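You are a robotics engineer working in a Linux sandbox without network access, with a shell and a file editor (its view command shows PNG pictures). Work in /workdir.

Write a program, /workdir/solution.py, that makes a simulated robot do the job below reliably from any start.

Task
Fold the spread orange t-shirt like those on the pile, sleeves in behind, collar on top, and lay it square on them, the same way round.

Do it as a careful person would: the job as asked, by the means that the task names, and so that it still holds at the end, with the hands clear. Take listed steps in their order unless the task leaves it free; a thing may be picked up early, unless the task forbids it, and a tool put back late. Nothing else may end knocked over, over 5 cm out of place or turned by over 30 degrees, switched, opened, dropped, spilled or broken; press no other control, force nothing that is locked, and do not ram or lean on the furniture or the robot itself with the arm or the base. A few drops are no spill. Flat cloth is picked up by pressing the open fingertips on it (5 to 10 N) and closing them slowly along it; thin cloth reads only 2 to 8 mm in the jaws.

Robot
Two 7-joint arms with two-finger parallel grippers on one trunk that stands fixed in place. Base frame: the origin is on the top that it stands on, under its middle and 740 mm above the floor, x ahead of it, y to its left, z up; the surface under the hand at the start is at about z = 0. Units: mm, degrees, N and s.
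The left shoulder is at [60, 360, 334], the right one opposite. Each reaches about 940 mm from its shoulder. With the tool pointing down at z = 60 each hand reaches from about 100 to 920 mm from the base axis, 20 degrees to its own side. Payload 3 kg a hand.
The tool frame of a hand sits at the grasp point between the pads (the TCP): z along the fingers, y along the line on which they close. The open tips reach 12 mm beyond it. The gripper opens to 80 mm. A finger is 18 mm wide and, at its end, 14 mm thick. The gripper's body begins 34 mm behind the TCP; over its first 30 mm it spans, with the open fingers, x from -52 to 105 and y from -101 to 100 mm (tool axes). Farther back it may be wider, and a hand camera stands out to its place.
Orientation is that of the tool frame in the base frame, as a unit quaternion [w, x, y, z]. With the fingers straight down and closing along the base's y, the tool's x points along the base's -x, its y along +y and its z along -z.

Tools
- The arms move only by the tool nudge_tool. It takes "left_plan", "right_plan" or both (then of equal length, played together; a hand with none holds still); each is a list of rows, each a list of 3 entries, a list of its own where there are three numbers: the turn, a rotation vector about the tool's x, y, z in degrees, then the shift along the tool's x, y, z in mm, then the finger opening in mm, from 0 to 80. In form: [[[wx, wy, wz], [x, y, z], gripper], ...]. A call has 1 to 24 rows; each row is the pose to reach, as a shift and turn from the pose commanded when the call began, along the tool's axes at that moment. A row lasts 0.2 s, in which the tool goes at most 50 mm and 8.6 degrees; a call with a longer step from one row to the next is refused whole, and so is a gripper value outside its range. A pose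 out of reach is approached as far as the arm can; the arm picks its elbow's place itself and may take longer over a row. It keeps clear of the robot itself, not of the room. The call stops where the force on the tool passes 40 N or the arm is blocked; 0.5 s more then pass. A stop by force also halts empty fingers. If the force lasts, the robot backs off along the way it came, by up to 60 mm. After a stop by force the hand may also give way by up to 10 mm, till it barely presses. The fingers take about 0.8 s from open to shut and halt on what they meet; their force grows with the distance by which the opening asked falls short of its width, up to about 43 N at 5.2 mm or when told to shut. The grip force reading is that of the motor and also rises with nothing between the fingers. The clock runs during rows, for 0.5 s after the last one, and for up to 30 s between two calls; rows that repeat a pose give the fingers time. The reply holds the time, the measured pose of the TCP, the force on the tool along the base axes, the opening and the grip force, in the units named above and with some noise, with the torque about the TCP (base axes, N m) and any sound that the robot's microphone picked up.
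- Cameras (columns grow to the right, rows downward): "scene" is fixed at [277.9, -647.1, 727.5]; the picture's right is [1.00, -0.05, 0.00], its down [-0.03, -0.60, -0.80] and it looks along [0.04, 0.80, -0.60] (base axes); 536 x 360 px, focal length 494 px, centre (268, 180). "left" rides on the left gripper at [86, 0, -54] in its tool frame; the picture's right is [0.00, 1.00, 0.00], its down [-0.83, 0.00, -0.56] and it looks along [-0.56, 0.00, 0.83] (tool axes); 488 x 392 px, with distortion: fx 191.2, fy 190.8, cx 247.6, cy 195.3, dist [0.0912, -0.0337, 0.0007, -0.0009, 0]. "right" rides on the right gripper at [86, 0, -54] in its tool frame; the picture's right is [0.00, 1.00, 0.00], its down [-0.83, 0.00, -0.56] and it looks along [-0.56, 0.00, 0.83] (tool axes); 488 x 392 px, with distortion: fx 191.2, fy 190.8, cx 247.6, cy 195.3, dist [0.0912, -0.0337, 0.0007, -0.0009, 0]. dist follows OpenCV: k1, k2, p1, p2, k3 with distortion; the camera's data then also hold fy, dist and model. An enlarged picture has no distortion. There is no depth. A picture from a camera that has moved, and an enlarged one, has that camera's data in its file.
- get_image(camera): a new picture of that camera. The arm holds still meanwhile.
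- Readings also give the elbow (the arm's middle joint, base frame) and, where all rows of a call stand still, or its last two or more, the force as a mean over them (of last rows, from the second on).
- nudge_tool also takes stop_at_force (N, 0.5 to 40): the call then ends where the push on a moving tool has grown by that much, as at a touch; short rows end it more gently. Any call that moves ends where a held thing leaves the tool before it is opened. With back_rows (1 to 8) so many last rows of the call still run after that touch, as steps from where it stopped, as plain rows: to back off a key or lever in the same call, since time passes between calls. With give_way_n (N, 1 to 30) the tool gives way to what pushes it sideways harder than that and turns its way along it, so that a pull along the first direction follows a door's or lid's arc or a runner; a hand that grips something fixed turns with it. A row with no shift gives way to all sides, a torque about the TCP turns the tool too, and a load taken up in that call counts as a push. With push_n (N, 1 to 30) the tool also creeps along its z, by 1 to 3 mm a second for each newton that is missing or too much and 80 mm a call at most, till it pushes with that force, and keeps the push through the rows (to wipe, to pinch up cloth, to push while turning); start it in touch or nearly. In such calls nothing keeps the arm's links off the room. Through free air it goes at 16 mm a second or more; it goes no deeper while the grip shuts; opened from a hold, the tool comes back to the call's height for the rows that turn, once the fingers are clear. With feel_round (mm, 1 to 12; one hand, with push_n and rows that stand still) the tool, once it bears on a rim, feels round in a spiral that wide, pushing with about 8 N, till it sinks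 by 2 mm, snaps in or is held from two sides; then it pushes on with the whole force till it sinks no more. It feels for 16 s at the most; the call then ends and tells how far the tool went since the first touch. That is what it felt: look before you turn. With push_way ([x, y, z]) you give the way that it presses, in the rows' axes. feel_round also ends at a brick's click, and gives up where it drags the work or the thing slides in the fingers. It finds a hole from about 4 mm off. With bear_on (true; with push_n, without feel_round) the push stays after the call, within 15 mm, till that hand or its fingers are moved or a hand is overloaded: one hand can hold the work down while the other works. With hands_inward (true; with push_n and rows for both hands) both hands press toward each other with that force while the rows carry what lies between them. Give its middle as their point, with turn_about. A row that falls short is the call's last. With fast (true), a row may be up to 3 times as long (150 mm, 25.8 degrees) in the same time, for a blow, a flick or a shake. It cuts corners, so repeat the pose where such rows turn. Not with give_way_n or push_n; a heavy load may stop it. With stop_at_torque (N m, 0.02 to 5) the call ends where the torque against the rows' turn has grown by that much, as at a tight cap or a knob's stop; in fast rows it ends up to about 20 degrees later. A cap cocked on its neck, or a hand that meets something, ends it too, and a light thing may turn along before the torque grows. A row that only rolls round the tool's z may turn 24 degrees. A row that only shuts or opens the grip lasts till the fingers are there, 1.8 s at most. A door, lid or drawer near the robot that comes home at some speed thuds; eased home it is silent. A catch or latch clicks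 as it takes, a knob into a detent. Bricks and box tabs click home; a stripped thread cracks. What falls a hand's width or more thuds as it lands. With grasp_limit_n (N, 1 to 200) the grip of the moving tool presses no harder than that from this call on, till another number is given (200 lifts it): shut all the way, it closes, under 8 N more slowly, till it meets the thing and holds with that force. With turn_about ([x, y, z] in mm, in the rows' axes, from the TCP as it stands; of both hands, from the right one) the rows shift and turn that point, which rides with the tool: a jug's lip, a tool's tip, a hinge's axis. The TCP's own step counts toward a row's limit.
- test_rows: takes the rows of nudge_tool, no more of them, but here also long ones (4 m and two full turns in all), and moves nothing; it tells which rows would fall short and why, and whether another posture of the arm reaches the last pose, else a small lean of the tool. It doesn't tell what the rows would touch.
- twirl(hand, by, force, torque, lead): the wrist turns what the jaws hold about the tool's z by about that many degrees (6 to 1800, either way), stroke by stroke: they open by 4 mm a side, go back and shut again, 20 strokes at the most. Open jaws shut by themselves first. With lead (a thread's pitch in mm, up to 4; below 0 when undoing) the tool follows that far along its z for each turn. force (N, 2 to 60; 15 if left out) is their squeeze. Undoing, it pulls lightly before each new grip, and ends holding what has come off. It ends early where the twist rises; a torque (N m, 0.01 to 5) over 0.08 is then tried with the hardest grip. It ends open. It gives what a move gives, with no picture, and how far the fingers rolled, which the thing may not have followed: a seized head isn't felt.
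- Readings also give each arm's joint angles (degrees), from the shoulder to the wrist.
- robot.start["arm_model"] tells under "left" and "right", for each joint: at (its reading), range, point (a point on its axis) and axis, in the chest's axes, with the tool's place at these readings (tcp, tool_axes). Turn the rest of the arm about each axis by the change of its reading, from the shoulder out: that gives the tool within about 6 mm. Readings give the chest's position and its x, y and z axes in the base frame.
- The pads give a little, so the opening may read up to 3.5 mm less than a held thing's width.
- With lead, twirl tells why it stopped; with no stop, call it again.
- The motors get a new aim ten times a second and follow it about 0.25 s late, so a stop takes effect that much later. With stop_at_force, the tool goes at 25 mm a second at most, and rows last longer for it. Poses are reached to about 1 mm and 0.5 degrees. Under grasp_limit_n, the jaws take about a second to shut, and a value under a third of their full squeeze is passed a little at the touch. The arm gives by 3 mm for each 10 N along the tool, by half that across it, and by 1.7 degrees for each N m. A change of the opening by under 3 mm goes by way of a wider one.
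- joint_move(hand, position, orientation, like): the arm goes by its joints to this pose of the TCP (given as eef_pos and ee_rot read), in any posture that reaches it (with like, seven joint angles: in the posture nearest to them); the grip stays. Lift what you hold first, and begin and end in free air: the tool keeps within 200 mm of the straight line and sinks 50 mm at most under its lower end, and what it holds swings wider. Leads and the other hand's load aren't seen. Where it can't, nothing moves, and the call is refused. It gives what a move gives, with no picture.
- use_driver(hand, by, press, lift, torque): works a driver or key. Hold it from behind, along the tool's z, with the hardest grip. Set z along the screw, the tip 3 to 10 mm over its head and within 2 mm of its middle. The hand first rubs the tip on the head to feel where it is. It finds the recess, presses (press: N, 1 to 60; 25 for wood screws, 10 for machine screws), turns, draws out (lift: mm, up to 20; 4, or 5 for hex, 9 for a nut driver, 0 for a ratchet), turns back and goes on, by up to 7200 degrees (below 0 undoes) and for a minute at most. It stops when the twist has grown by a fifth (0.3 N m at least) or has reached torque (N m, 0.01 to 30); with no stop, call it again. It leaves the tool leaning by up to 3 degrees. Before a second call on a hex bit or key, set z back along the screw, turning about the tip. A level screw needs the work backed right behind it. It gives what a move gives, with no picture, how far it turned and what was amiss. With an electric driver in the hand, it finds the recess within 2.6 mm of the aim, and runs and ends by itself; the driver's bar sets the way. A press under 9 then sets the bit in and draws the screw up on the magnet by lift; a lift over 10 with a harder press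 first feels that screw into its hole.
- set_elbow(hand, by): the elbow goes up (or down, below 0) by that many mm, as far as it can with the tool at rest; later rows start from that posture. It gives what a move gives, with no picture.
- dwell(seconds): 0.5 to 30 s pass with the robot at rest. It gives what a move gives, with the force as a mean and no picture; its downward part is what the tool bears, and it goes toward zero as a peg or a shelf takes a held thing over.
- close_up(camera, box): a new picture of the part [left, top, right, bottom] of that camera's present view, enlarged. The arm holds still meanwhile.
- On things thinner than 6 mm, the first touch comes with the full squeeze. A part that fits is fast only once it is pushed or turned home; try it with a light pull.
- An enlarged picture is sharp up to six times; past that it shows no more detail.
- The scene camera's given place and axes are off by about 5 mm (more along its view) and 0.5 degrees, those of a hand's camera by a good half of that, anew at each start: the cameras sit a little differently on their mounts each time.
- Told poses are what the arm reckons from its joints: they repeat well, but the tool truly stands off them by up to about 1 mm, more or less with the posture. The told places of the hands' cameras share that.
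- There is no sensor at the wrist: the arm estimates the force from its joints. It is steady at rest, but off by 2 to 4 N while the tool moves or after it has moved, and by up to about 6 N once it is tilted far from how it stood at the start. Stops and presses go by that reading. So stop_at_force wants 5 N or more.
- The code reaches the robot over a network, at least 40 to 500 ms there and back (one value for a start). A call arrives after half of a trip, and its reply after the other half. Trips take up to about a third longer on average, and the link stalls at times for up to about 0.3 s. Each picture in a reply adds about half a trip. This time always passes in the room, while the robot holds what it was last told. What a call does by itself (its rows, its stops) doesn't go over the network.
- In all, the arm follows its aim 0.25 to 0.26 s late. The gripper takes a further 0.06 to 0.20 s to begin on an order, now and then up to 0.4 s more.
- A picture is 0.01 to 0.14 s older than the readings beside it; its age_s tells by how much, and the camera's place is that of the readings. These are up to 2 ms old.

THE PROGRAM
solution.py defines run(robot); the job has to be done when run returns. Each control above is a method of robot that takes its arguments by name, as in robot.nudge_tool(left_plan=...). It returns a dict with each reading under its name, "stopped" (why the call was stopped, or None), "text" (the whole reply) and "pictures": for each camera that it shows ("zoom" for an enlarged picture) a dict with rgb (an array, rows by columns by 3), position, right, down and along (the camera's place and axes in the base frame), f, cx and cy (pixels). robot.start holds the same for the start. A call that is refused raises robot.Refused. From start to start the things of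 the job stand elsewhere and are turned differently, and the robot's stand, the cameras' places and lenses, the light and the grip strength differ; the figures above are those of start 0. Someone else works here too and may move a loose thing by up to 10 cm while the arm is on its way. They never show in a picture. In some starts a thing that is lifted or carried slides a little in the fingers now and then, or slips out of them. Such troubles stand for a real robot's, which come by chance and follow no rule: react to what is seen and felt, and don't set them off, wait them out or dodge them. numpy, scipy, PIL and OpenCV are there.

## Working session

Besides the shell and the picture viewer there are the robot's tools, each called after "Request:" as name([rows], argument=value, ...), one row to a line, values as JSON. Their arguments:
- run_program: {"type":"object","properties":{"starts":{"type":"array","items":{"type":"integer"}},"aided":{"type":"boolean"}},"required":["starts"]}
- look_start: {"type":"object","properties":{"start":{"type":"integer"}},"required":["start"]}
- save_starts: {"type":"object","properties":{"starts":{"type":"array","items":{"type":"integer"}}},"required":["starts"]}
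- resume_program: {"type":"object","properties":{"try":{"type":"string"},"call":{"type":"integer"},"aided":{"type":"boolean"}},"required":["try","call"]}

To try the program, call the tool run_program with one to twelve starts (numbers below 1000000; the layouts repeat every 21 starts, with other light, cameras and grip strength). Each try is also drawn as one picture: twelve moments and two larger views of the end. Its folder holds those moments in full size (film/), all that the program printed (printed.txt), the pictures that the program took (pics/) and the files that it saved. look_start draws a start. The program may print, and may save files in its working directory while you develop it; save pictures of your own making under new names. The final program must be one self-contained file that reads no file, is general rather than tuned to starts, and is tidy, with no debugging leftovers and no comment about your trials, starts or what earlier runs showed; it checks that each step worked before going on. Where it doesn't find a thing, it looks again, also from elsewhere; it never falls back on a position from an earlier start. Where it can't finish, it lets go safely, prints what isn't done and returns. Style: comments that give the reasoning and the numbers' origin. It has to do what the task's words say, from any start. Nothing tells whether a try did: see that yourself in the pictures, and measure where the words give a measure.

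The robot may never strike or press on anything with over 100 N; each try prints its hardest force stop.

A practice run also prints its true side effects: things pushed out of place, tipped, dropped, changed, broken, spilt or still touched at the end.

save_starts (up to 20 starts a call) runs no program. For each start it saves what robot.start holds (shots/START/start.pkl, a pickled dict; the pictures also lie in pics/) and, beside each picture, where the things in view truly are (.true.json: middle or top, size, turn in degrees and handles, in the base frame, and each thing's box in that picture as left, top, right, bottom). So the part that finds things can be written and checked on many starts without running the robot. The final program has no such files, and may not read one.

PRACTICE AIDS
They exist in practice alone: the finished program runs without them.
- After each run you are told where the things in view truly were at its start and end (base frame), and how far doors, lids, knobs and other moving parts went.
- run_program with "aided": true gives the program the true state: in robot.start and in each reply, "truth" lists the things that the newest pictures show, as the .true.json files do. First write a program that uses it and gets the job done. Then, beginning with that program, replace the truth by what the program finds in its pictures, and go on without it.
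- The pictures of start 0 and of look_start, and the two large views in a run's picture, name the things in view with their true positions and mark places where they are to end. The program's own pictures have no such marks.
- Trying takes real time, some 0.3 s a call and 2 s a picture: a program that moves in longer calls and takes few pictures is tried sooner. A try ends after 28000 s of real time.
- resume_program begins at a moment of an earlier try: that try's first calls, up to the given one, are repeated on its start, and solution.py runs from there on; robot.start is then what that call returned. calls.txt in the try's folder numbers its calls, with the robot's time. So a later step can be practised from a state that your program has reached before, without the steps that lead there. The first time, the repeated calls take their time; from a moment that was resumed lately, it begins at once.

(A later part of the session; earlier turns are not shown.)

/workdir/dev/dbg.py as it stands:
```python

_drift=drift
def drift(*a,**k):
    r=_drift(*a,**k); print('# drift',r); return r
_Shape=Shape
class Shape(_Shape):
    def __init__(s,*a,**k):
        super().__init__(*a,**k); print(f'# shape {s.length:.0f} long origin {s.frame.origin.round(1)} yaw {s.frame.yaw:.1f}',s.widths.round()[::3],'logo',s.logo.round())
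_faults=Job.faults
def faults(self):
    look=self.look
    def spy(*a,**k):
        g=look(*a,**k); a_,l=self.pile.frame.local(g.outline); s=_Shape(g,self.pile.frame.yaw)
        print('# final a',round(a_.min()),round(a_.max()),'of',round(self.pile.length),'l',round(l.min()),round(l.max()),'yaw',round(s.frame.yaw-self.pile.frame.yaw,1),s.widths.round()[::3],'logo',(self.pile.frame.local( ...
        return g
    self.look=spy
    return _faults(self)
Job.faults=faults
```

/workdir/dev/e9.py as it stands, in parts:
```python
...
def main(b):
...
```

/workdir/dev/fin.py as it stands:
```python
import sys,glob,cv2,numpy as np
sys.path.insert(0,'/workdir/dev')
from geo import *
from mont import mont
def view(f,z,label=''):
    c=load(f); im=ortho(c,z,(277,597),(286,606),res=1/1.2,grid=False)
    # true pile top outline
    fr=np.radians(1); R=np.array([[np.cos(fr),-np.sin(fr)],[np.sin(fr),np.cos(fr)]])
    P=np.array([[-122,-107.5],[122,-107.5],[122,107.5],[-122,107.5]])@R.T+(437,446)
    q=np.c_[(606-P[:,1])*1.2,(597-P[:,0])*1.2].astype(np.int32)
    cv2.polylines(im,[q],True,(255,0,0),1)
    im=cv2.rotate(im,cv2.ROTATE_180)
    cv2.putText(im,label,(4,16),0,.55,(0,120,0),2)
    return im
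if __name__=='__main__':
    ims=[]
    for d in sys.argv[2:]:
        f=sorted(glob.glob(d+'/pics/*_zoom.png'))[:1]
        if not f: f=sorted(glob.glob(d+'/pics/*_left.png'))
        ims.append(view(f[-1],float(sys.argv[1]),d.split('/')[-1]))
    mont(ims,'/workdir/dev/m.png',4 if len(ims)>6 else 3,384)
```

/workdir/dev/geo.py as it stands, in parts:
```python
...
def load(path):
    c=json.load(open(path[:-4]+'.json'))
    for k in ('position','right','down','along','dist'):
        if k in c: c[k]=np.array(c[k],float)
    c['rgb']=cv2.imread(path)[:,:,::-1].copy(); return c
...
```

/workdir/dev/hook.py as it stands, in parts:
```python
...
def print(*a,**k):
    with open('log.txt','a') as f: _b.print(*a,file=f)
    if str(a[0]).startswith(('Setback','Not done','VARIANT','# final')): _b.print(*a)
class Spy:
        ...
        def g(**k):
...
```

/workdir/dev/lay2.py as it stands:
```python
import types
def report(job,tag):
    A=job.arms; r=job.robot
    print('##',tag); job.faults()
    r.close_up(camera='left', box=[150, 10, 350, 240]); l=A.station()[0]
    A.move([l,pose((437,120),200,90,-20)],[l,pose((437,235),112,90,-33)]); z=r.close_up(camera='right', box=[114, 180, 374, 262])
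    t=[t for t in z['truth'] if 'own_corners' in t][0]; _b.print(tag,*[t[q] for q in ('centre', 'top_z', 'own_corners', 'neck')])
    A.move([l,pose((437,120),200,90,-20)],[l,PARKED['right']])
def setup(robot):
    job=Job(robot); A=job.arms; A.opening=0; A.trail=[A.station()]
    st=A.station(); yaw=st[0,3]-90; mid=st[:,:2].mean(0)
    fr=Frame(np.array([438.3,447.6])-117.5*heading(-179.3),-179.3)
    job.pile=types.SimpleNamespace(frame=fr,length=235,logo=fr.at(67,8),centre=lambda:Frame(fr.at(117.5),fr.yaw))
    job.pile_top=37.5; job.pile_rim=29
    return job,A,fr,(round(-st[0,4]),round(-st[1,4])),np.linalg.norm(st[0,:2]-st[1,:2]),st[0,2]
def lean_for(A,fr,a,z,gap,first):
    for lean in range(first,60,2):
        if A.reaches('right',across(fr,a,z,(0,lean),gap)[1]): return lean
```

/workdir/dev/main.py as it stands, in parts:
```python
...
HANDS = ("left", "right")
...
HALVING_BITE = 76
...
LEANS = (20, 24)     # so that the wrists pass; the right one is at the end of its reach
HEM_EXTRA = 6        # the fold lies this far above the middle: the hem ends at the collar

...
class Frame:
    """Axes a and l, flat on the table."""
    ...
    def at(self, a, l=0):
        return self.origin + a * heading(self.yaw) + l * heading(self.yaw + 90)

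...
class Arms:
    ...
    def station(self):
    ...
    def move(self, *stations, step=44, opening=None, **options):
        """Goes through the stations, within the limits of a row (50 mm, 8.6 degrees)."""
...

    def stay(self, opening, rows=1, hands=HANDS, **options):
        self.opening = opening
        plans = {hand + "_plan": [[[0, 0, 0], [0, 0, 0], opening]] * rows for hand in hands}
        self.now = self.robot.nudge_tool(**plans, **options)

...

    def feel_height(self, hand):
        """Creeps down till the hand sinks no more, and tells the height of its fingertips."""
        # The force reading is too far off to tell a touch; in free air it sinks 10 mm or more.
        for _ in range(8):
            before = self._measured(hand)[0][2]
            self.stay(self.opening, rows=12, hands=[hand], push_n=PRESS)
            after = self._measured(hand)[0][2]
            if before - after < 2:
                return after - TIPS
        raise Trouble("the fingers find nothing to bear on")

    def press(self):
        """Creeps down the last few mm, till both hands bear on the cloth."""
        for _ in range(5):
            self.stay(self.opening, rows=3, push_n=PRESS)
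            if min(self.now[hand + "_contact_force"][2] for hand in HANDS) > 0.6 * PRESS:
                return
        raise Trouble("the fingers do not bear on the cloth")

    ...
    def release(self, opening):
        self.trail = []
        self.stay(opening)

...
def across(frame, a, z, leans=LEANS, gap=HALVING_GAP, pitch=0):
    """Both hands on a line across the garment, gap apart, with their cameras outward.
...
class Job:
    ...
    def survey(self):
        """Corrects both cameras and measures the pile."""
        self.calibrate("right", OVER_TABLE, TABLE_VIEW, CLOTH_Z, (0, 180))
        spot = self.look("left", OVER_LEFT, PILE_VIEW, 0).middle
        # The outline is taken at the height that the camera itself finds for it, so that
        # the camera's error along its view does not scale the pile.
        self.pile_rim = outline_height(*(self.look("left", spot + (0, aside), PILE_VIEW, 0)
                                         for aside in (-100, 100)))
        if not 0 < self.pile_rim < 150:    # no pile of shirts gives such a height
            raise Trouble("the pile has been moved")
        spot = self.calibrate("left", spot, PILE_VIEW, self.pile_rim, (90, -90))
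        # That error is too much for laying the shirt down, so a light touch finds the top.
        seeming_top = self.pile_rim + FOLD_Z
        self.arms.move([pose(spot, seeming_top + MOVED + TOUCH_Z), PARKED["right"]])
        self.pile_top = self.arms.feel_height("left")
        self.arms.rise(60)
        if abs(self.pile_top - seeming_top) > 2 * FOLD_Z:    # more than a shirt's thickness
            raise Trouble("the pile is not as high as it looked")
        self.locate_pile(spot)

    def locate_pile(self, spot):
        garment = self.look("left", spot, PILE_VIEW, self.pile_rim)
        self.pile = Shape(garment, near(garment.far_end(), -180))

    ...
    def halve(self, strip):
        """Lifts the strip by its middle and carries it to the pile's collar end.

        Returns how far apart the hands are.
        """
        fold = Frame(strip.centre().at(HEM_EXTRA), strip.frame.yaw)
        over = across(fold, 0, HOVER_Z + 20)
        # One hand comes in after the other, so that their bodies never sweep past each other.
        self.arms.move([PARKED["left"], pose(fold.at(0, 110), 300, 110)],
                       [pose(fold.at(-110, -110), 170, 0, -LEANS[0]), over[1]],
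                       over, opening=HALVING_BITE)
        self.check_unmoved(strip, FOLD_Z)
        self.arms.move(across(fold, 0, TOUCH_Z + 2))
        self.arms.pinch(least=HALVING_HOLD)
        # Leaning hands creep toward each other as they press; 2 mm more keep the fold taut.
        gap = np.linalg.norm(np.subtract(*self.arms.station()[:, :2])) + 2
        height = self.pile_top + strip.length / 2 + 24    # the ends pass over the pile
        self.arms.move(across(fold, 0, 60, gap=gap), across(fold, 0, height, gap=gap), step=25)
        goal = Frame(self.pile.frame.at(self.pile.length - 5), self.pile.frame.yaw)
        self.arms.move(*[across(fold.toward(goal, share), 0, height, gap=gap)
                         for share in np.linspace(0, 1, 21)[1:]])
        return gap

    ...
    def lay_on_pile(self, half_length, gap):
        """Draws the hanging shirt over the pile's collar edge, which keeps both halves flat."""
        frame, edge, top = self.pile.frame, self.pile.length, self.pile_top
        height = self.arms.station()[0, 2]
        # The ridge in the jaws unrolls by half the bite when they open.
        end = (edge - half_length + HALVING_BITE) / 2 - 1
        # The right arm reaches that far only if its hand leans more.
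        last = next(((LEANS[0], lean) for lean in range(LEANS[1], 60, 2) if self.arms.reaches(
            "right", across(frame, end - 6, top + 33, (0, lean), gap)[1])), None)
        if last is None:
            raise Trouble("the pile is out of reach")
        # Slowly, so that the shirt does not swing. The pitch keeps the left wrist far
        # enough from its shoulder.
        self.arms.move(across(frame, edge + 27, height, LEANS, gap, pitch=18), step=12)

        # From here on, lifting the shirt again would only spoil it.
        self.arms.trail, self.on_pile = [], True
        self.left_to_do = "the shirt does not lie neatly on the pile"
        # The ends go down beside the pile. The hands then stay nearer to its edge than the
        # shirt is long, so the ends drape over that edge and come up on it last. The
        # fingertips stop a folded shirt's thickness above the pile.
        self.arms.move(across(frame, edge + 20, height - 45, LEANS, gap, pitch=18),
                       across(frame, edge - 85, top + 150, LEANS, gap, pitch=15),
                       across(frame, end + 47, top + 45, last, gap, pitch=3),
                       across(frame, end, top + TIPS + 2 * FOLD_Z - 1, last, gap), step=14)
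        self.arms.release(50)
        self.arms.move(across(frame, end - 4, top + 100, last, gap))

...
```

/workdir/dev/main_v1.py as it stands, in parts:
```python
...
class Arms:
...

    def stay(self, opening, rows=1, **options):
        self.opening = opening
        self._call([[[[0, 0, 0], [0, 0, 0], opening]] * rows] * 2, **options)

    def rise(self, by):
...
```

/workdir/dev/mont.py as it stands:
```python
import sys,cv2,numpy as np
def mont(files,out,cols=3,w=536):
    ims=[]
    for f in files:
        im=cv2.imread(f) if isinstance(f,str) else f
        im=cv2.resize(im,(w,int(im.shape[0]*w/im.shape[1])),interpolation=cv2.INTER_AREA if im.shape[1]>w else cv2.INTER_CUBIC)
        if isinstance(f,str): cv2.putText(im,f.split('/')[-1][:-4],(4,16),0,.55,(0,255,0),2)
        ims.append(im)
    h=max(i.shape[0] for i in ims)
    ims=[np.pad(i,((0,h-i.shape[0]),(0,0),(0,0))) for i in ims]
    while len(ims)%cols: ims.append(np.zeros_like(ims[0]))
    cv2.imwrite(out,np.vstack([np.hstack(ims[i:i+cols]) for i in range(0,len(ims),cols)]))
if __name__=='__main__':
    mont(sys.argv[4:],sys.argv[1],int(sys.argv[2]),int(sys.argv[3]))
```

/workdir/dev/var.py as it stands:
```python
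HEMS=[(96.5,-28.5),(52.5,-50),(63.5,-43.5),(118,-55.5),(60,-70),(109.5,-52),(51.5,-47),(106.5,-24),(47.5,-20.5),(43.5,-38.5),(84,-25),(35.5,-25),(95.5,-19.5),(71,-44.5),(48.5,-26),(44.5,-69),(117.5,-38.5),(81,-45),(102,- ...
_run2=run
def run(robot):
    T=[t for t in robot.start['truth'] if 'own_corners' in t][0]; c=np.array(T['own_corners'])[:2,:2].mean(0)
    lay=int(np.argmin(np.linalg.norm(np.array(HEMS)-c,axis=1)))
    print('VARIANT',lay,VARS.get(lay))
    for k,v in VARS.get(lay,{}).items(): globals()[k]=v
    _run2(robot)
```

```bash
cd /workdir && cat > dev/tab.py <<'E'
import sys,re,numpy as np
for d in sys.argv[1:]:
    L=open(d+'/log.txt').read().split('\n')
    var=[l for l in L if l.startswith('VARIANT')]
    sh=[i for i,l in enumerate(L) if l.startswith('# shape 4') and 'yaw -8' in l or l.startswith('# shape 4') and 'yaw -9' in l]
    if not sh: print(d[-3:],'no strip',var); continue
    i=sh[-1]; w=re.findall(r'\[(.*?)\]',L[i])[1].replace('.','').split()
    tr=eval('['+re.sub(r'\] ',r'], ',re.sub(r'(\d) \[',r'\1, [',L[i-1].split('right ')[1]))+']') if 'truth' in L[i-1] else None
    rest=L[i:]; p=[l for l in rest if 'rows=1 P' in l][-1]
    ww=re.findall(r' w([\d.]+) g([\d.]+)',p)
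    f=[l for l in rest if l.startswith('# final')]
    t=[l for l in rest if 'truth' in l][-1]; t=eval('['+re.sub(r'\] ',r'], ',re.sub(r'(\d) \[',r'\1, [',re.split('right |left ',t)[1]))+']')
    c=np.array(tr[2])[:,0]-tr[0][0]; e=np.array(t[2])[:,1]-t[0][1]
    print(d[-3:],'strip',w[0],w[4],w[8],'corners',c.astype(int),'->',e.astype(int),'pinch',ww[0][0],ww[1][0],'g',ww[1][1],'top',t[1],'|',f[0][8:].split('rim')[0].replace('. ',' ') if f else '', var[0][8:] if var else '', sum('Setback' in l for l in L) or '')
E
python3 dev/tab.py runs/022*; grep -h "VARIANT\|# final" runs/019_start3*/log.txt | cut -c1-140
```

```text
339 strip 205 197 199 corners [ 49 -29  68   1] -> [-69  30 -21  13] pinch 7.8 7.5 g 15.8 top 75.0 | a -4 246 of 234 l -111 111 yaw 1.0 [193 192 194 198 204 210 214 219 221.] logo [  0 -16.]   
340 strip 203 199 201 corners [ 36 -39  60 -59] -> [-60  37 -30  49] pinch 7.0 7.8 g 19.4 top 78.0 | a -3 243 of 235 l -118 110 yaw 0.1 [196 194 199 208 213 217 223 227 227.] logo [  5 -11.]   
341 strip 205 200 199 corners [ 40 -42  61 -61] -> [-53  52   9  44] pinch 7.9 9.6 g 23.6 top 74.0 | a 1 245 of 235 l -110 105 yaw 0.2 [196 194 197 200 204 208 212 215 214.] logo [  9 -11.]   
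342 no strip []
343 strip 209 207 203 corners [ 48 -35  57 -45] -> [-65  48  -9  11] pinch 8.8 7.8 g 23.5 top 80.0 | a -2 247 of 236 l -120 116 yaw 1.6 [204 209 208 216 223 227 230 233 235.] logo [  8 -21.]   
344 strip 210 208 206 corners [ 51 -33  60 -48] -> [-88  43  -8   9] pinch 7.9 7.7 g 30.6 top 81.0 | a -1 248 of 236 l -122 108 yaw -2.7 [202 198 204 211 220 224 227 230 228.] logo [ 10 -19.]   
345 strip 210 201 204 corners [ 39 -41  59  -9] -> [-47  67  -8  20] pinch 6.9 8.5 g 36.1 top 79.0 | a -2 242 of 235 l -109 120 yaw 3.5 [195 192 197 203 210 215 221 226 229.] logo [  4 -11.]   
346 strip 212 206 202 corners [ 46 -47  58 -49] -> [-58  36  14  25] pinch 7.2 7.0 g 32.1 top 75.0 | a -4 244 of 235 l -113 115 yaw 3.6 [207 199 203 209 214 220 225 227 224.] logo [  6 -15.]   
347 strip 211 206 204 corners [ 57 -41  56 -49] -> [-56  39  -6  13] pinch 6.7 7.0 g 28.7 top 80.0 | a -2 246 of 235 l -117 112 yaw 1.2 [201 202 207 213 218 224 228 229 226.] logo [  9 -13.]   
348 strip 202 200 198 corners [ 37 -35  51 -59] -> [-38  30 -33  44] pinch 6.8 8.4 g 33.1 top 73.0 | a 0 249 of 236 l -108 111 yaw 1.4 [193 193 196 198 205 209 213 217 216.] logo [ 9 -8.]   
349 strip 209 201 201 corners [ 56 -30  58 -55] -> [-44  34 -16  -9] pinch 6.6 8.4 g 34.1 top 81.0 | a -4 243 of 235 l -113 103 yaw -1.0 [199 198 204 209 213 214 214 213 211.] logo [  6 -13.]   
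350 strip 206 200 201 corners [ 48 -31  61 -53] -> [-45  33 -24  27] pinch 7.1 7.1 g 24.3 top 79.0 | a 0 246 of 235 l -117 105 yaw -1.1 [198 198 201 210 213 217 220 222 221.] logo [  8 -12.]   
VARIANT 12 {'GAP': 96, 'LEANS': (28, 28), 'TAPER': 3}
# final a -2.0 236.0 l -125.0 107.0 yaw -180.0 [201. 200. 205. 211. 218. 224. 228. 231. 230.] logo [79. -5.] pile's [67.  8.]
VARIANT 13 {'GAP': 96, 'LEANS': (28, 28), 'TAPER': 7}
# final a 0.0 239.0 l -105.0 103.0 yaw -179.0 [194. 191. 193. 197. 200. 202. 205. 206. 205.] logo [82. -5.] pile's [68.  8.]
VARIANT 14 {'GAP': 108, 'LEANS': (24, 24), 'TAPER': 3}
# final a -1.0 230.0 l -121.0 103.0 yaw -182.2 [204. 200. 200. 206. 211. 213. 220. 222. 222.] logo [76. -7.] pile's [66.  8.]
VARIANT 15 {'GAP': 108, 'LEANS': (24, 24), 'TAPER': 7}
# final a 0.0 232.0 l -104.0 114.0 yaw -175.4 [180. 187. 187. 190. 200. 209. 215. 217. 215.] logo [77. -3.] pile's [66.  7.]
VARIANT 16 {'GAP': 120, 'LEANS': (20, 24), 'TAPER': 5}
# final a -12.0 228.0 l -110.0 107.0 yaw -180.2 [202. 204. 202. 208. 212. 214. 217. 215. 213.] logo [67. -1.] pile's [67.  8.]
VARIANT 17 {'GAP': 120, 'LEANS': (20, 24), 'TAPER': 8}
# final a -4.0 240.0 l -113.0 111.0 yaw -179.2 [201. 199. 199. 204. 212. 217. 220. 224. 222.] logo [82. -2.] pile's [67.  8.]
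VARIANT 18 {'GAP': 108, 'LEANS': (24, 24), 'TAPER': 5, 'EXTRA': 5}
# final a 1.0 229.0 l -113.0 99.0 yaw -183.5 [189. 185. 186. 194. 203. 207. 210. 212. 211.] logo [75. -3.] pile's [67.  8.]
VARIANT 19 {'GAP': 120, 'LEANS': (20, 24), 'TAPER': 5, 'EXTRA': 6}
VARIANT 20 {'GAP': 108, 'LEANS': (24, 24), 'TAPER': 7}
VARIANT 0 {'GAP': 120, 'LEANS': (20, 24), 'TAPER': 8}
# final a 1.0 234.0 l -116.0 105.0 yaw -180.3 [190. 189. 200. 204. 206. 213. 219. 219. 216.] logo [81. -6.] pile's [66.  8.]
VARIANT 1 {'GAP': 134, 'LEANS': (17, 24), 'TAPER': 7, 'EXTRA': 8}
# final a -6.0 231.0 l -105.0 105.0 yaw -179.7 [199. 190. 189. 194. 198. 203. 208. 209. 205.] logo [72.  1.] pile's [70.  9.]
VARIANT 2 {'GAP': 108, 'LEANS': (24, 24), 'TAPER': 5, 'SHIFT': 14, 'BITE': 80}
# final a -8.0 230.0 l -114.0 114.0 yaw -176.2 [203. 205. 204. 209. 214. 217. 222. 225. 224.] logo [66. -6.] pile's [67.  8.]
```

```bash
cd /workdir && cat > dev/x.py <<'E'
def dev_run(robot):
    job,A,fr,leans,gap,h=setup(robot); top=job.pile_top
    last=(leans[0],lean_for(A,fr,26,top+33,gap,leans[1]))
    def show(tag):
        z=robot.get_image(camera='left')
        _b.print(tag,[ (t.get('centre') or t.get('middle') or t.get('top'))[0] for t in z['truth'] if 'own_corners' not in t],[[c[0],c[2]] for t in z['truth'] if 'own_corners' in t for c in t['own_corners'][:2]+[t['neck']]])
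    show('start')
    A.move(across(fr,262,h,leans,gap,18),step=12); show(0)
    W=[across(fr,262,h,leans,gap,18),across(fr,255,h-45,leans,gap,18),across(fr,150,top+150,leans,gap,15),across(fr,80,top+45,last,gap,3),across(fr,32,top+33,last,gap)]
    for i in range(4):
        for s in ((1,) if i==0 else (.5,1)):
            A.move(W[i]+s*(W[i+1]-W[i]),step=14); show(i+s)
    A.release(50)
    A.move(across(fr,24,top+100,last,gap)); show('end')
E
cat dev/main.py dev/hook.py dev/lay2.py dev/x.py > solution.py; python3 -c "
import json;print(json.load(open('/workdir/shots/0/pics/000_scene.true.json')))" 2>/dev/null | head -c 1200; ls shots/0 shots/0/pics
```

```text
{'time_s': 0.0, 'things': [{'name': 'spread orange t-shirt', 'centre': [355.0, -4.0, 2.0], 'corners': [[456.0, 281.0, 3.0], [80.0, 153.0, 2.0], [113.0, -210.0, 3.0], [507.0, -266.0, 3.0]], 'top_z': 8.0, 'own_corners': [[80.0, 153.0, 2.0], [113.0, -210.0, 3.0], [507.0, -266.0, 3.0], [456.0, 281.0, 3.0]], 'lies_open': 1.0, 'neck': [578.0, 17.0, 2.0], 'box': [148, 184, 417, 360]}, {'name': 'folded orange t-shirt', 'centre': [437.0, 446.0, 31.0], 'size': [215.0, 244.0, 21.0], 'yaw': 91.0, 'tilt': 0, 'foot_top_z': [21.0, 41.0], 'box': [259, 118, 323, 165]}, {'name': 'folded orange t-shirt', 'centre': [440.0, 442.0, 10.0], 'size': [215.0, 244.0, 21.0], 'yaw': 89.0, 'tilt': 0, 'foot_top_z': [-2.0, 22.0], 'box': [263, 160, 328, 172]}]}
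shots/0:
pics
start.pkl

shots/0/pics:
000_left.json
000_left.png
000_left.true.json
000_right.json
000_right.png
000_right.true.json
000_scene.json
000_scene.png
000_scene.true.json
```

Request:
resume_program(try="019_start331", call=79, aided=true)

```text
start 331: the program ran to its end; ended at 163 s after 26 calls; force stops 0; side effects: none; picture: runs/023_start331/film.png
truly, at the start (base frame, mm): spread orange t-shirt middle [375.0, -5.0, 2.0], its own corners (two of the hem, then the upper outer ends) [[94.0, 142.0, 2.0], [141.0, -219.0, 3.0], [536.0, -260.0, 3.0], [465.0, 284.0, 3.0]], the middle of its top edge [597.0, 24.0, 2.0], 100% lying open; folded orange t-shirt middle [437.0, 446.0, 31.0], turned 91.0 degrees; folded orange t-shirt middle [440.0, 442.0, 10.0], turned 89.0 degrees
truly, at the end (base frame, mm): spread orange t-shirt middle [448.0, 450.0, 54.0], its own corners (two of the hem, then the upper outer ends) [[319.0, 416.0, 46.0], [326.0, 475.0, 52.0], [413.0, 423.0, 57.0], [410.0, 482.0, 55.0]], the middle of its top edge [334.0, 453.0, 65.0], 27% lying open; folded orange t-shirt middle [439.0, 446.0, 31.0], turned 91.0 degrees; folded orange t-shirt middle [442.0, 442.0, 10.0], turned 89.0 degrees; grey drum roller middle [255.0, 786.0, 30.0], turned 90.0 degrees
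start [438.0, 441.0] [[344.0, 71.0], [345.0, 74.0], [311.0, 104.0]]
0 [438.0, 441.0] [[305.0, 70.0], [314.0, 74.0], [268.0, 107.0]]
1 [438.0, 441.0, 105.0] [[314.0, 33.0], [319.0, 42.0], [273.0, 62.0]]
1.5 [438.0, 441.0, 105.0] [[293.0, 6.0], [316.0, 38.0], [293.0, 32.0]]
2 [438.0, 441.0] [[288.0, 8.0], [308.0, 28.0], [287.0, 31.0]]
2.5 [438.0, 441.0] [[284.0, 15.0], [304.0, 29.0], [289.0, 37.0]]
3 [438.0, 441.0] [[284.0, 27.0], [306.0, 33.0], [294.0, 46.0]]
3.5 [438.0, 441.0] [[303.0, 37.0], [306.0, 46.0], [312.0, 62.0]]
4 [439.0, 442.0] [[320.0, 46.0], [326.0, 52.0], [335.0, 66.0]]
end [439.0, 442.0] [[319.0, 46.0], [326.0, 52.0], [334.0, 65.0]]
```

```bash
cd /workdir && python3 - <<'E'
p='/workdir/dev/main.py'; s=open(p).read()
a=s.index("    def feel_height"); b=s.index("    def press(self)")
s=s[:a]+s[b:]
a=s.index("        # That error is too much for laying"); b=s.index("        self.locate_pile(spot)\n")
s=s[:a]+"        self.pile_top = self.pile_rim + 7    # a fold's half thickness, once it bears a load\n"+s[b:]
s=s.replace('''    def stay(self, opening, rows=1, hands=HANDS, **options):
        self.opening = opening
        plans = {hand + "_plan": [[[0, 0, 0], [0, 0, 0], opening]] * rows for hand in hands}
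        self.now = self.robot.nudge_tool(**plans, **options)''','''    def stay(self, opening, rows=1, **options):
        self.opening = opening
        plan = [[[0, 0, 0], [0, 0, 0], opening]] * rows
        self.now = self.robot.nudge_tool(left_plan=plan, right_plan=plan, **options)''')
s=s.replace("HEM_EXTRA = 6 ","HEM_EXTRA = 8 ")
s=s.replace('''        frame, edge, top = self.pile.frame, self.pile.length, self.pile_top
        height = self.arms.station()[0, 2]
        # The ridge in the jaws unrolls by half the bite when they open.
        end = (edge - half_length + HALVING_BITE) / 2 - 1
''','''        edge, top, height = self.pile.length, self.pile_top, self.arms.station()[0, 2]
        # The ridge in the jaws unrolls by a little less than half the bite when they open.
        end = (edge - half_length + HALVING_BITE) / 2 - 6
''')
s=s.replace('''        # The right arm reaches that far only if its hand leans more.
''','''        # The right arm reaches that far only if its hand leans more. That swings the
        # cloth about 3 mm toward the left hand, which the path makes up for.
        frame = Frame(self.pile.frame.at(0, 3), self.pile.frame.yaw)
''')
s=s.replace("across(frame, end - 6, top + 33, (0, lean), gap)","across(frame, end - 3, top + 33, (0, lean), gap)")
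s=s.replace("across(frame, end - 4, top + 100, last, gap)","across(frame, end - 3, top + 100, last, gap)")
open(p,'w').write(s)
v=s.replace("self.arms.move(across(fold, 0, 60, gap=gap), across(fold, 0, height, gap=gap), step=25)",
 "gap += TAUT; self.arms.move(across(fold, 0, 45, gap=gap), across(fold, PEEL, 170, gap=gap), across(fold, PEEL, height, gap=gap), step=LIFT); fold = Frame(fold.at(PEEL), fold.yaw)")
v=v.replace("edge - 85, top + 150","edge - D1, top + 150").replace("end + 47, top + 45","end + D2, top + 45")
v+="\nTAUT,PEEL,LIFT,D1,D2=0,0,25,115,25\n"
open('/workdir/dev/mainv.py','w').write(v)
E
cat > dev/vars.py <<'E'
S=dict(D1=115,D2=25); M=dict(D1=100,D2=36)
VARS={15:dict(PEEL=110,**S),16:dict(PEEL=110,**M),17:dict(PEEL=110,**S),18:dict(PEEL=110,**M),
19:dict(PEEL=-110,**S),20:dict(PEEL=-110,**M),0:dict(LIFT=48,**S),1:dict(LIFT=48,**M),2:dict(LIFT=48,**S),3:dict(TAUT=8,**M),4:dict(TAUT=8,**S),5:dict(TAUT=8,**M)}
E
cat dev/mainv.py dev/hook.py dev/dbg.py dev/vars.py dev/var.py > solution.py && python3 -c "import solution" && python3 -c "print([ (s,s%21) for s in range(351,363)])"; diff dev/main.py dev/mainv.py | cut -c1-150
```

```text
[(351, 15), (352, 16), (353, 17), (354, 18), (355, 19), (356, 20), (357, 0), (358, 1), (359, 2), (360, 3), (361, 4), (362, 5)]
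543c543
<         self.arms.move(across(fold, 0, 60, gap=gap), across(fold, 0, height, gap=gap), step=25)
---
>         gap += TAUT; self.arms.move(across(fold, 0, 45, gap=gap), across(fold, PEEL, 170, gap=gap), across(fold, PEEL, height, gap=gap), step=LIFT);
581,582c581,582
<                        across(frame, edge - 85, top + 150, LEANS, gap, pitch=15),
<                        across(frame, end + 47, top + 45, last, gap, pitch=3),
---
>                        across(frame, edge - D1, top + 150, LEANS, gap, pitch=15),
>                        across(frame, end + D2, top + 45, last, gap, pitch=3),
662a663,664
> 
> TAUT,PEEL,LIFT,D1,D2=0,0,25,115,25
```

Request:
run_program(starts=[351,352,353,354,355,356,357,358,359,360,361,362], aided=true)

```text
start 351: the program ran to its end; ended at 172 s after 88 calls; force stops 0; side effects: none; picture: runs/024_start351/film.png
truly, at the start (base frame, mm): spread orange t-shirt middle [304.0, -60.0, 2.0], its own corners (two of the hem, then the upper outer ends) [[38.0, 113.0, 2.0], [51.0, -251.0, 3.0], [441.0, -329.0, 3.0], [421.0, 219.0, 3.0]], the middle of its top edge [528.0, -51.0, 2.0], 100% lying open; folded orange t-shirt middle [437.0, 446.0, 31.0], turned 91.0 degrees; folded orange t-shirt middle [440.0, 442.0, 10.0], turned 89.0 degrees
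truly, at the end (base frame, mm): spread orange t-shirt middle [451.0, 444.0, 53.0], its own corners (two of the hem, then the upper outer ends) [[328.0, 386.0, 42.0], [324.0, 482.0, 47.0], [415.0, 417.0, 47.0], [404.0, 462.0, 52.0]], the middle of its top edge [336.0, 442.0, 53.0], 26% lying open; folded orange t-shirt middle [458.0, 446.0, 31.0], turned 93.0 degrees; folded orange t-shirt middle [460.0, 441.0, 10.0], turned 90.0 degrees
VARIANT 15 {'PEEL': 110, 'D1': 115, 'D2': 25}
# final a -11 233 of 233 l -103 121 yaw 3.8 [198. 194. 193. 200. 205. 211. 216. 221. 224.] logo [-10.  -5.] rim 23 top 30

start 352: the program ran to its end; ended at 178 s after 86 calls; force stops 0; side effects: none; picture: runs/024_start352/film.png
truly, at the start (base frame, mm): spread orange t-shirt middle [375.0, -5.0, 2.0], its own corners (two of the hem, then the upper outer ends) [[94.0, 142.0, 2.0], [141.0, -219.0, 3.0], [536.0, -260.0, 3.0], [465.0, 284.0, 3.0]], the middle of its top edge [597.0, 24.0, 2.0], 100% lying open; folded orange t-shirt middle [437.0, 446.0, 31.0], turned 91.0 degrees; folded orange t-shirt middle [440.0, 442.0, 10.0], turned 89.0 degrees
truly, at the end (base frame, mm): spread orange t-shirt middle [453.0, 449.0, 53.0], its own corners (two of the hem, then the upper outer ends) [[320.0, 398.0, 51.0], [319.0, 500.0, 53.0], [432.0, 406.0, 50.0], [416.0, 489.0, 54.0]], the middle of its top edge [337.0, 457.0, 54.0], 28% lying open; folded orange t-shirt middle [438.0, 446.0, 31.0], turned 91.0 degrees; folded orange t-shirt middle [441.0, 443.0, 10.0], turned 89.0 degrees
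VARIANT 16 {'PEEL': 110, 'D1': 100, 'D2': 36}
# final a -11 238 of 236 l -117 106 yaw -1.7 [204. 197. 200. 206. 211. 217. 221. 223. 223.] logo [ -9. -13.] rim 32 top 39

start 353: the program ran to its end; ended at 150 s after 87 calls; force stops 0; side effects: none; picture: runs/024_start353/film.png
truly, at the start (base frame, mm): spread orange t-shirt middle [340.0, -64.0, 2.0], its own corners (two of the hem, then the upper outer ends) [[94.0, 137.0, 2.0], [68.0, -227.0, 3.0], [447.0, -346.0, 3.0], [486.0, 201.0, 3.0]], the middle of its top edge [563.0, -80.0, 2.0], 100% lying open; folded orange t-shirt middle [437.0, 446.0, 31.0], turned 91.0 degrees; folded orange t-shirt middle [440.0, 442.0, 10.0], turned 89.0 degrees
truly, at the end (base frame, mm): spread orange t-shirt middle [453.0, 449.0, 54.0], its own corners (two of the hem, then the upper outer ends) [[328.0, 402.0, 56.0], [319.0, 499.0, 52.0], [420.0, 410.0, 54.0], [420.0, 502.0, 60.0]], the middle of its top edge [337.0, 450.0, 57.0], 26% lying open; folded orange t-shirt middle [437.0, 446.0, 31.0], turned 91.0 degrees; folded orange t-shirt middle [440.0, 442.0, 10.0], turned 89.0 degrees
VARIANT 17 {'PEEL': 110, 'D1': 115, 'D2': 25}
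# final a -11 235 of 233 l -111 105 yaw -0.8 [192. 187. 191. 198. 202. 207. 210. 213. 216.] logo [-13.  -9.] rim 34 top 41

start 354: the program ran to its end; ended at 157 s after 99 calls; force stops 0; side effects: none; picture: runs/024_start354/film.png
truly, at the start (base frame, mm): spread orange t-shirt middle [361.0, -11.0, 2.0], its own corners (two of the hem, then the upper outer ends) [[88.0, 150.0, 2.0], [116.0, -213.0, 3.0], [509.0, -275.0, 3.0], [466.0, 272.0, 2.0]], the middle of its top edge [584.0, 6.0, 2.0], 100% lying open; folded orange t-shirt middle [437.0, 446.0, 31.0], turned 91.0 degrees; folded orange t-shirt middle [440.0, 442.0, 10.0], turned 89.0 degrees
truly, at the end (base frame, mm): spread orange t-shirt middle [423.0, -52.0, 11.0], its own corners (two of the hem, then the upper outer ends) [[456.0, 101.0, 2.0], [383.0, 100.0, 1.0], [481.0, -116.0, 1.0], [364.0, -118.0, 5.0]], the middle of its top edge [425.0, -214.0, 2.0], 36% lying open; folded orange t-shirt middle [437.0, 446.0, 31.0], turned 91.0 degrees; folded orange t-shirt middle [440.0, 442.0, 10.0], turned 89.0 degrees
VARIANT 18 {'PEEL': 110, 'D1': 100, 'D2': 36}
Setback: a move was stopped: stopped in row 7 (left hand): the arm was blocked (arm near the robot's body); the commanded pose is now the measured one.
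Setback: the shirt does not lie flat.
Setback: the shirt does not lie flat.
Setback: the shirt does not lie flat.
Setback: the shirt does not lie flat.
Setback: the shirt does not lie flat.
Setback: the shirt does not lie flat.
Setback: the shirt does not lie flat.
Setback: the shirt does not lie flat.
Not done: the shirt is not halved and not on the pile.

start 355: the program ran to its end; ended at 160 s after 86 calls; force stops 0; side effects: none; picture: runs/024_start355/film.png
truly, at the start (base frame, mm): spread orange t-shirt middle [320.0, -53.0, 2.0], its own corners (two of the hem, then the upper outer ends) [[87.0, 162.0, 2.0], [38.0, -200.0, 3.0], [409.0, -342.0, 2.0], [482.0, 202.0, 2.0]], the middle of its top edge [542.0, -83.0, 2.0], 100% lying open; folded orange t-shirt middle [437.0, 446.0, 31.0], turned 91.0 degrees; folded orange t-shirt middle [440.0, 442.0, 10.0], turned 89.0 degrees
truly, at the end (base frame, mm): spread orange t-shirt middle [452.0, 448.0, 54.0], its own corners (two of the hem, then the upper outer ends) [[329.0, 401.0, 49.0], [325.0, 484.0, 51.0], [417.0, 409.0, 53.0], [423.0, 470.0, 51.0]], the middle of its top edge [335.0, 447.0, 55.0], 27% lying open; folded orange t-shirt middle [438.0, 446.0, 31.0], turned 91.0 degrees; folded orange t-shirt middle [441.0, 442.0, 10.0], turned 89.0 degrees
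VARIANT 19 {'PEEL': -110, 'D1': 115, 'D2': 25}
# final a -16 236 of 234 l -110 108 yaw -0.2 [194. 189. 194. 199. 205. 210. 215. 217. 216.] logo [-5. -8.] rim 33 top 40

start 356: the program ran to its end; ended at 169 s after 94 calls; force stops 0; side effects: none; picture: runs/024_start356/film.png
truly, at the start (base frame, mm): spread orange t-shirt middle [309.0, -82.0, 2.0], its own corners (two of the hem, then the upper outer ends) [[78.0, 136.0, 2.0], [26.0, -225.0, 3.0], [395.0, -372.0, 2.0], [474.0, 171.0, 3.0]], the middle of its top edge [531.0, -115.0, 2.0], 100% lying open; folded orange t-shirt middle [437.0, 446.0, 31.0], turned 91.0 degrees; folded orange t-shirt middle [440.0, 442.0, 10.0], turned 89.0 degrees
truly, at the end (base frame, mm): spread orange t-shirt middle [449.0, 448.0, 52.0], its own corners (two of the hem, then the upper outer ends) [[328.0, 368.0, 51.0], [322.0, 483.0, 52.0], [411.0, 414.0, 46.0], [416.0, 488.0, 55.0]], the middle of its top edge [333.0, 455.0, 52.0], 28% lying open; folded orange t-shirt middle [447.0, 447.0, 31.0], turned 91.0 degrees; folded orange t-shirt middle [450.0, 443.0, 10.0], turned 88.0 degrees
VARIANT 20 {'PEEL': -110, 'D1': 100, 'D2': 36}
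# final a -7 237 of 235 l -114 113 yaw 1.0 [197. 197. 198. 212. 218. 220. 225. 227. 226.] logo [ -1. -14.] rim 27 top 34

start 357: the program ran to its end; ended at 162 s after 87 calls; force stops 0; side effects: none; picture: runs/024_start357/film.png
truly, at the start (base frame, mm): spread orange t-shirt middle [355.0, -4.0, 2.0], its own corners (two of the hem, then the upper outer ends) [[80.0, 153.0, 2.0], [113.0, -210.0, 3.0], [507.0, -266.0, 3.0], [456.0, 281.0, 3.0]], the middle of its top edge [578.0, 17.0, 2.0], 100% lying open; folded orange t-shirt middle [437.0, 446.0, 31.0], turned 91.0 degrees; folded orange t-shirt middle [440.0, 442.0, 10.0], turned 89.0 degrees
truly, at the end (base frame, mm): spread orange t-shirt middle [451.0, 444.0, 53.0], its own corners (two of the hem, then the upper outer ends) [[323.0, 408.0, 56.0], [321.0, 492.0, 51.0], [408.0, 410.0, 60.0], [396.0, 461.0, 51.0]], the middle of its top edge [338.0, 438.0, 54.0], 28% lying open; folded orange t-shirt middle [439.0, 446.0, 31.0], turned 91.0 degrees; folded orange t-shirt middle [442.0, 442.0, 10.0], turned 89.0 degrees
VARIANT 0 {'LIFT': 48, 'D1': 115, 'D2': 25}
# final a -12 236 of 235 l -105 120 yaw 2.7 [193. 190. 194. 204. 210. 216. 221. 224. 225.] logo [-9. -5.] rim 32 top 39

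start 358: the program ran to its end; ended at 171 s after 87 calls; force stops 0; side effects: none; picture: runs/024_start358/film.png
truly, at the start (base frame, mm): spread orange t-shirt middle [309.0, -90.0, 2.0], its own corners (two of the hem, then the upper outer ends) [[81.0, 130.0, 2.0], [24.0, -230.0, 3.0], [391.0, -381.0, 3.0], [477.0, 161.0, 3.0]], the middle of its top edge [530.0, -125.0, 2.0], 100% lying open; folded orange t-shirt middle [437.0, 446.0, 31.0], turned 91.0 degrees; folded orange t-shirt middle [440.0, 442.0, 10.0], turned 89.0 degrees
truly, at the end (base frame, mm): spread orange t-shirt middle [448.0, 446.0, 54.0], its own corners (two of the hem, then the upper outer ends) [[323.0, 390.0, 50.0], [326.0, 477.0, 52.0], [398.0, 427.0, 49.0], [409.0, 463.0, 66.0]], the middle of its top edge [332.0, 441.0, 53.0], 27% lying open; folded orange t-shirt middle [437.0, 446.0, 31.0], turned 91.0 degrees; folded orange t-shirt middle [440.0, 442.0, 10.0], turned 89.0 degrees
VARIANT 1 {'LIFT': 48, 'D1': 100, 'D2': 36}
# final a -8 243 of 236 l -109 114 yaw 0.6 [187. 188. 193. 201. 207. 214. 219. 222. 222.] logo [ 2. -6.] rim 32 top 39

start 359: the program ran to its end; ended at 153 s after 88 calls; force stops 0; side effects: none; picture: runs/024_start359/film.png
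truly, at the start (base frame, mm): spread orange t-shirt middle [322.0, -18.0, 2.0], its own corners (two of the hem, then the upper outer ends) [[46.0, 138.0, 2.0], [81.0, -225.0, 3.0], [475.0, -279.0, 3.0], [421.0, 267.0, 3.0]], the middle of its top edge [545.0, 4.0, 2.0], 100% lying open; folded orange t-shirt middle [437.0, 446.0, 31.0], turned 91.0 degrees; folded orange t-shirt middle [440.0, 442.0, 10.0], turned 89.0 degrees
truly, at the end (base frame, mm): spread orange t-shirt middle [451.0, 452.0, 57.0], its own corners (two of the hem, then the upper outer ends) [[323.0, 388.0, 40.0], [325.0, 491.0, 49.0], [399.0, 444.0, 47.0], [417.0, 474.0, 70.0]], the middle of its top edge [336.0, 441.0, 52.0], 26% lying open; folded orange t-shirt middle [437.0, 446.0, 31.0], turned 91.0 degrees; folded orange t-shirt middle [440.0, 442.0, 10.0], turned 89.0 degrees
VARIANT 2 {'LIFT': 48, 'D1': 115, 'D2': 25}
# final a -11 240 of 236 l -104 114 yaw 3.2 [192. 194. 196. 202. 207. 211. 214. 217. 217.] logo [-8. -9.] rim 37 top 44

start 360: the program ran to its end; ended at 185 s after 89 calls; force stops 0; side effects: none; picture: runs/024_start360/film.png
truly, at the start (base frame, mm): spread orange t-shirt middle [376.0, -28.0, 2.0], its own corners (two of the hem, then the upper outer ends) [[99.0, 126.0, 2.0], [137.0, -237.0, 3.0], [531.0, -288.0, 3.0], [473.0, 258.0, 3.0]], the middle of its top edge [599.0, -5.0, 2.0], 100% lying open; folded orange t-shirt middle [437.0, 446.0, 31.0], turned 91.0 degrees; folded orange t-shirt middle [440.0, 442.0, 10.0], turned 89.0 degrees
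truly, at the end (base frame, mm): spread orange t-shirt middle [451.0, 451.0, 54.0], its own corners (two of the hem, then the upper outer ends) [[319.0, 410.0, 56.0], [320.0, 491.0, 52.0], [404.0, 453.0, 46.0], [420.0, 496.0, 56.0]], the middle of its top edge [337.0, 443.0, 56.0], 27% lying open; folded orange t-shirt middle [438.0, 446.0, 31.0], turned 91.0 degrees; folded orange t-shirt middle [441.0, 442.0, 10.0], turned 89.0 degrees
VARIANT 3 {'TAUT': 8, 'D1': 100, 'D2': 36}
# final a -11 238 of 235 l -110 107 yaw 0.8 [200. 193. 198. 206. 208. 212. 216. 216. 214.] logo [-7. -9.] rim 33 top 40

start 361: the program ran to its end; ended at 194 s after 86 calls; force stops 0; side effects: none; picture: runs/024_start361/film.png
truly, at the start (base frame, mm): spread orange t-shirt middle [319.0, -55.0, 2.0], its own corners (two of the hem, then the upper outer ends) [[50.0, 112.0, 2.0], [70.0, -252.0, 3.0], [461.0, -322.0, 3.0], [430.0, 226.0, 3.0]], the middle of its top edge [543.0, -43.0, 2.0], 100% lying open; folded orange t-shirt middle [437.0, 446.0, 31.0], turned 91.0 degrees; folded orange t-shirt middle [440.0, 442.0, 10.0], turned 89.0 degrees
truly, at the end (base frame, mm): spread orange t-shirt middle [450.0, 446.0, 54.0], its own corners (two of the hem, then the upper outer ends) [[319.0, 398.0, 56.0], [320.0, 489.0, 53.0], [398.0, 441.0, 48.0], [413.0, 487.0, 61.0]], the middle of its top edge [336.0, 439.0, 58.0], 27% lying open; folded orange t-shirt middle [440.0, 446.0, 31.0], turned 91.0 degrees; folded orange t-shirt middle [443.0, 443.0, 10.0], turned 89.0 degrees
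VARIANT 4 {'TAUT': 8, 'D1': 115, 'D2': 25}
# final a -9 239 of 235 l -110 117 yaw 1.0 [198. 196. 199. 207. 213. 219. 222. 224. 224.] logo [-5. -7.] rim 29 top 36

start 362: the program ran to its end; ended at 162 s after 88 calls; force stops 0; side effects: none; picture: runs/024_start362/film.png
truly, at the start (base frame, mm): spread orange t-shirt middle [366.0, -11.0, 2.0], its own corners (two of the hem, then the upper outer ends) [[80.0, 128.0, 2.0], [139.0, -232.0, 3.0], [535.0, -261.0, 3.0], [447.0, 281.0, 3.0]], the middle of its top edge [587.0, 25.0, 2.0], 100% lying open; folded orange t-shirt middle [437.0, 446.0, 31.0], turned 91.0 degrees; folded orange t-shirt middle [440.0, 442.0, 10.0], turned 89.0 degrees
truly, at the end (base frame, mm): spread orange t-shirt middle [450.0, 446.0, 53.0], its own corners (two of the hem, then the upper outer ends) [[318.0, 399.0, 41.0], [324.0, 467.0, 53.0], [419.0, 447.0, 47.0], [417.0, 494.0, 59.0]], the middle of its top edge [337.0, 454.0, 61.0], 27% lying open; folded orange t-shirt middle [449.0, 445.0, 31.0], turned 92.0 degrees; folded orange t-shirt middle [451.0, 441.0, 10.0], turned 90.0 degrees
VARIANT 5 {'TAUT': 8, 'D1': 100, 'D2': 36}
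# final a -8 239 of 234 l -105 108 yaw -0.3 [202. 200. 206. 209. 208. 208. 209. 211. 212.] logo [ -9. -11.] rim 27 top 34
```

```bash
cd /workdir && python3 dev/fin.py 55 runs/024_start3*; python3 dev/tab.py $(ls -d runs/024* | grep -v 354) | cut -c1-120; for d in runs/024*; do echo -n "${d: -3} "; grep -v truth $d/log.txt | grep -B3 "rows=1  t.*w\(49\|50\)" | tail -2 | head -1 | cut -c1-200; done
```

```text
351 strip 208 200 203 corners [ 52 -43  57  -2] -> [-58  38 -27  18] pinch 6.8 7.6 g 37.3 top 76.0 | a -11 233 of 233 l 
352 strip 212 208 206 corners [ 43 -44  54 -46] -> [-51  51 -43  40] pinch 7.0 7.8 g 31.2 top 74.0 | a -11 238 of 236 l 
353 strip 201 198 198 corners [ 31 -42  63 -57] -> [-47  50 -39  53] pinch 8.4 7.5 g 22.0 top 79.0 | a -11 235 of 233 l 
355 strip 206 201 201 corners [ 42 -42  45 -11] -> [-47  36 -39  22] pinch 7.5 6.8 g 33.1 top 74.0 | a -16 236 of 234 l 
356 strip 212 204 204 corners [ 52 -38  49 -45] -> [-80  35 -34  40] pinch 7.0 8.3 g 36.2 top 75.0 | a -7 237 of 235 l -
357 strip 202 201 200 corners [ 29 -45  62 -57] -> [-36  48 -34  17] pinch 6.8 8.2 g 32.0 top 75.0 | a -12 236 of 235 l 
358 strip 208 198 203 corners [ 48 -34  61   1] -> [-56  31 -19  17] pinch 8.7 8.4 g 20.4 top 77.0 | a -8 243 of 236 l -
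359 strip 196 194 194 corners [ 44 -32  70 -34] -> [-64  39  -8  22] pinch 7.7 6.1 g 23.3 top 83.0 | a -11 240 of 236 l 
360 strip 199 199 200 corners [ 29 -40  61 -60] -> [-41  40   2  45] pinch 7.2 8.7 g 32.1 top 76.0 | a -11 238 of 235 l 
361 strip 199 199 200 corners [ 31 -41  62 -56] -> [-48  43  -5  41] pinch 8.2 8.9 g 28.3 top 77.0 | a -9 239 of 235 l -
362 strip 207 202 201 corners [ 38 -40  55 -58] -> [-47  21   1  48] pinch 7.8 7.6 g 19.5 top 75.0 | a -8 239 of 234 l -
351 [80] rows=13  t=157.6 real=2013  | [531, 506, 67] F7.5 w6.8 g36.5 J[-12, 23, -9, 131, 37, 39, -141] | [534, 386, 68] F7.9 w7.2 g35.6 J[48, 88, 26, 26, 0, 40, -48]
352 [78] rows=14  t=162.4 real=2043  | [528, 504, 72] F1.1 w7.0 g32.6 J[-2, 23, -18, 131, 41, 42, -144] | [531, 386, 73] F1.1 w7.2 g28.9 J[48, 87, 25, 27, -2, 41, -46]
353 [79] rows=13  t=138.6 real=1819  | [528, 503, 74] F0.6 w8.1 g23.9 J[-2, 23, -18, 131, 41, 42, -143] | [531, 387, 75] F0.3 w7.2 g21.8 J[46, 83, 26, 34, 0, 37, -47]
354 355 [78] rows=13  t=147.9 real=1779  | [530, 503, 74] F0.8 w7.1 g26.7 J[-18, 22, -2, 132, 32, 39, -137] | [529, 387, 74] F1.8 w6.8 g31.9 J[50, 86, 18, 26, 6, 42, -46]
356 [86] rows=14  t=156.4 real=1946  | [530, 505, 68] F3.1 w7.0 g23.9 J[-26, 23, 5, 132, 29, 36, -135] | [532, 387, 70] F2.9 w7.8 g33.6 J[50, 85, 18, 29, 10, 39, -50]
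357 [79] rows=13  t=148.9 real=1960  | [530, 504, 72] F0.1 w6.5 g27.3 J[-14, 22, -7, 132, 35, 39, -139] | [530, 387, 74] F4.4 w7.5 g29.1 J[57, 83, -4, 31, 37, 41, -56]
358 [79] rows=14  t=157.5 real=1886  | [528, 504, 73] F1.3 w8.1 g21.9 J[-15, 22, -6, 132, 36, 39, -140] | [530, 387, 72] F0.0 w7.8 g18.6 J[48, 84, 22, 31, 4, 39, -48]
359 [80] rows=13  t=140.6 real=1752  | [526, 506, 78] F3.1 w7.4 g20.6 J[-13, 21, -8, 132, 35, 39, -139] | [529, 387, 78] F-4.1 w5.8 g22.5 J[48, 84, 23, 30, 1, 41, -47]
360 [81] rows=14  t=170.7 real=2048  | [528, 508, 73] F0.7 w6.9 g25.1 J[-14, 22, -7, 132, 35, 39, -139] | [530, 383, 72] F-0.2 w7.8 g28.7 J[47, 83, 24, 34, 1, 39, -47]
361 [78] rows=13  t=177.2 real=2071  | [529, 509, 70] F1.3 w7.7 g18.1 J[-23, 22, 2, 132, 30, 38, -136] | [530, 383, 70] F1.4 w8.2 g28.0 J[47, 83, 23, 34, 1, 38, -46]
362 [80] rows=14  t=147.8 real=1930  | [528, 506, 68] F4.4 w7.8 g20.3 J[-25, 22, 4, 132, 29, 37, -136] | [529, 382, 69] F2.4 w7.4 g18.5 J[47, 82, 24, 36, 1, 38, -46]
```

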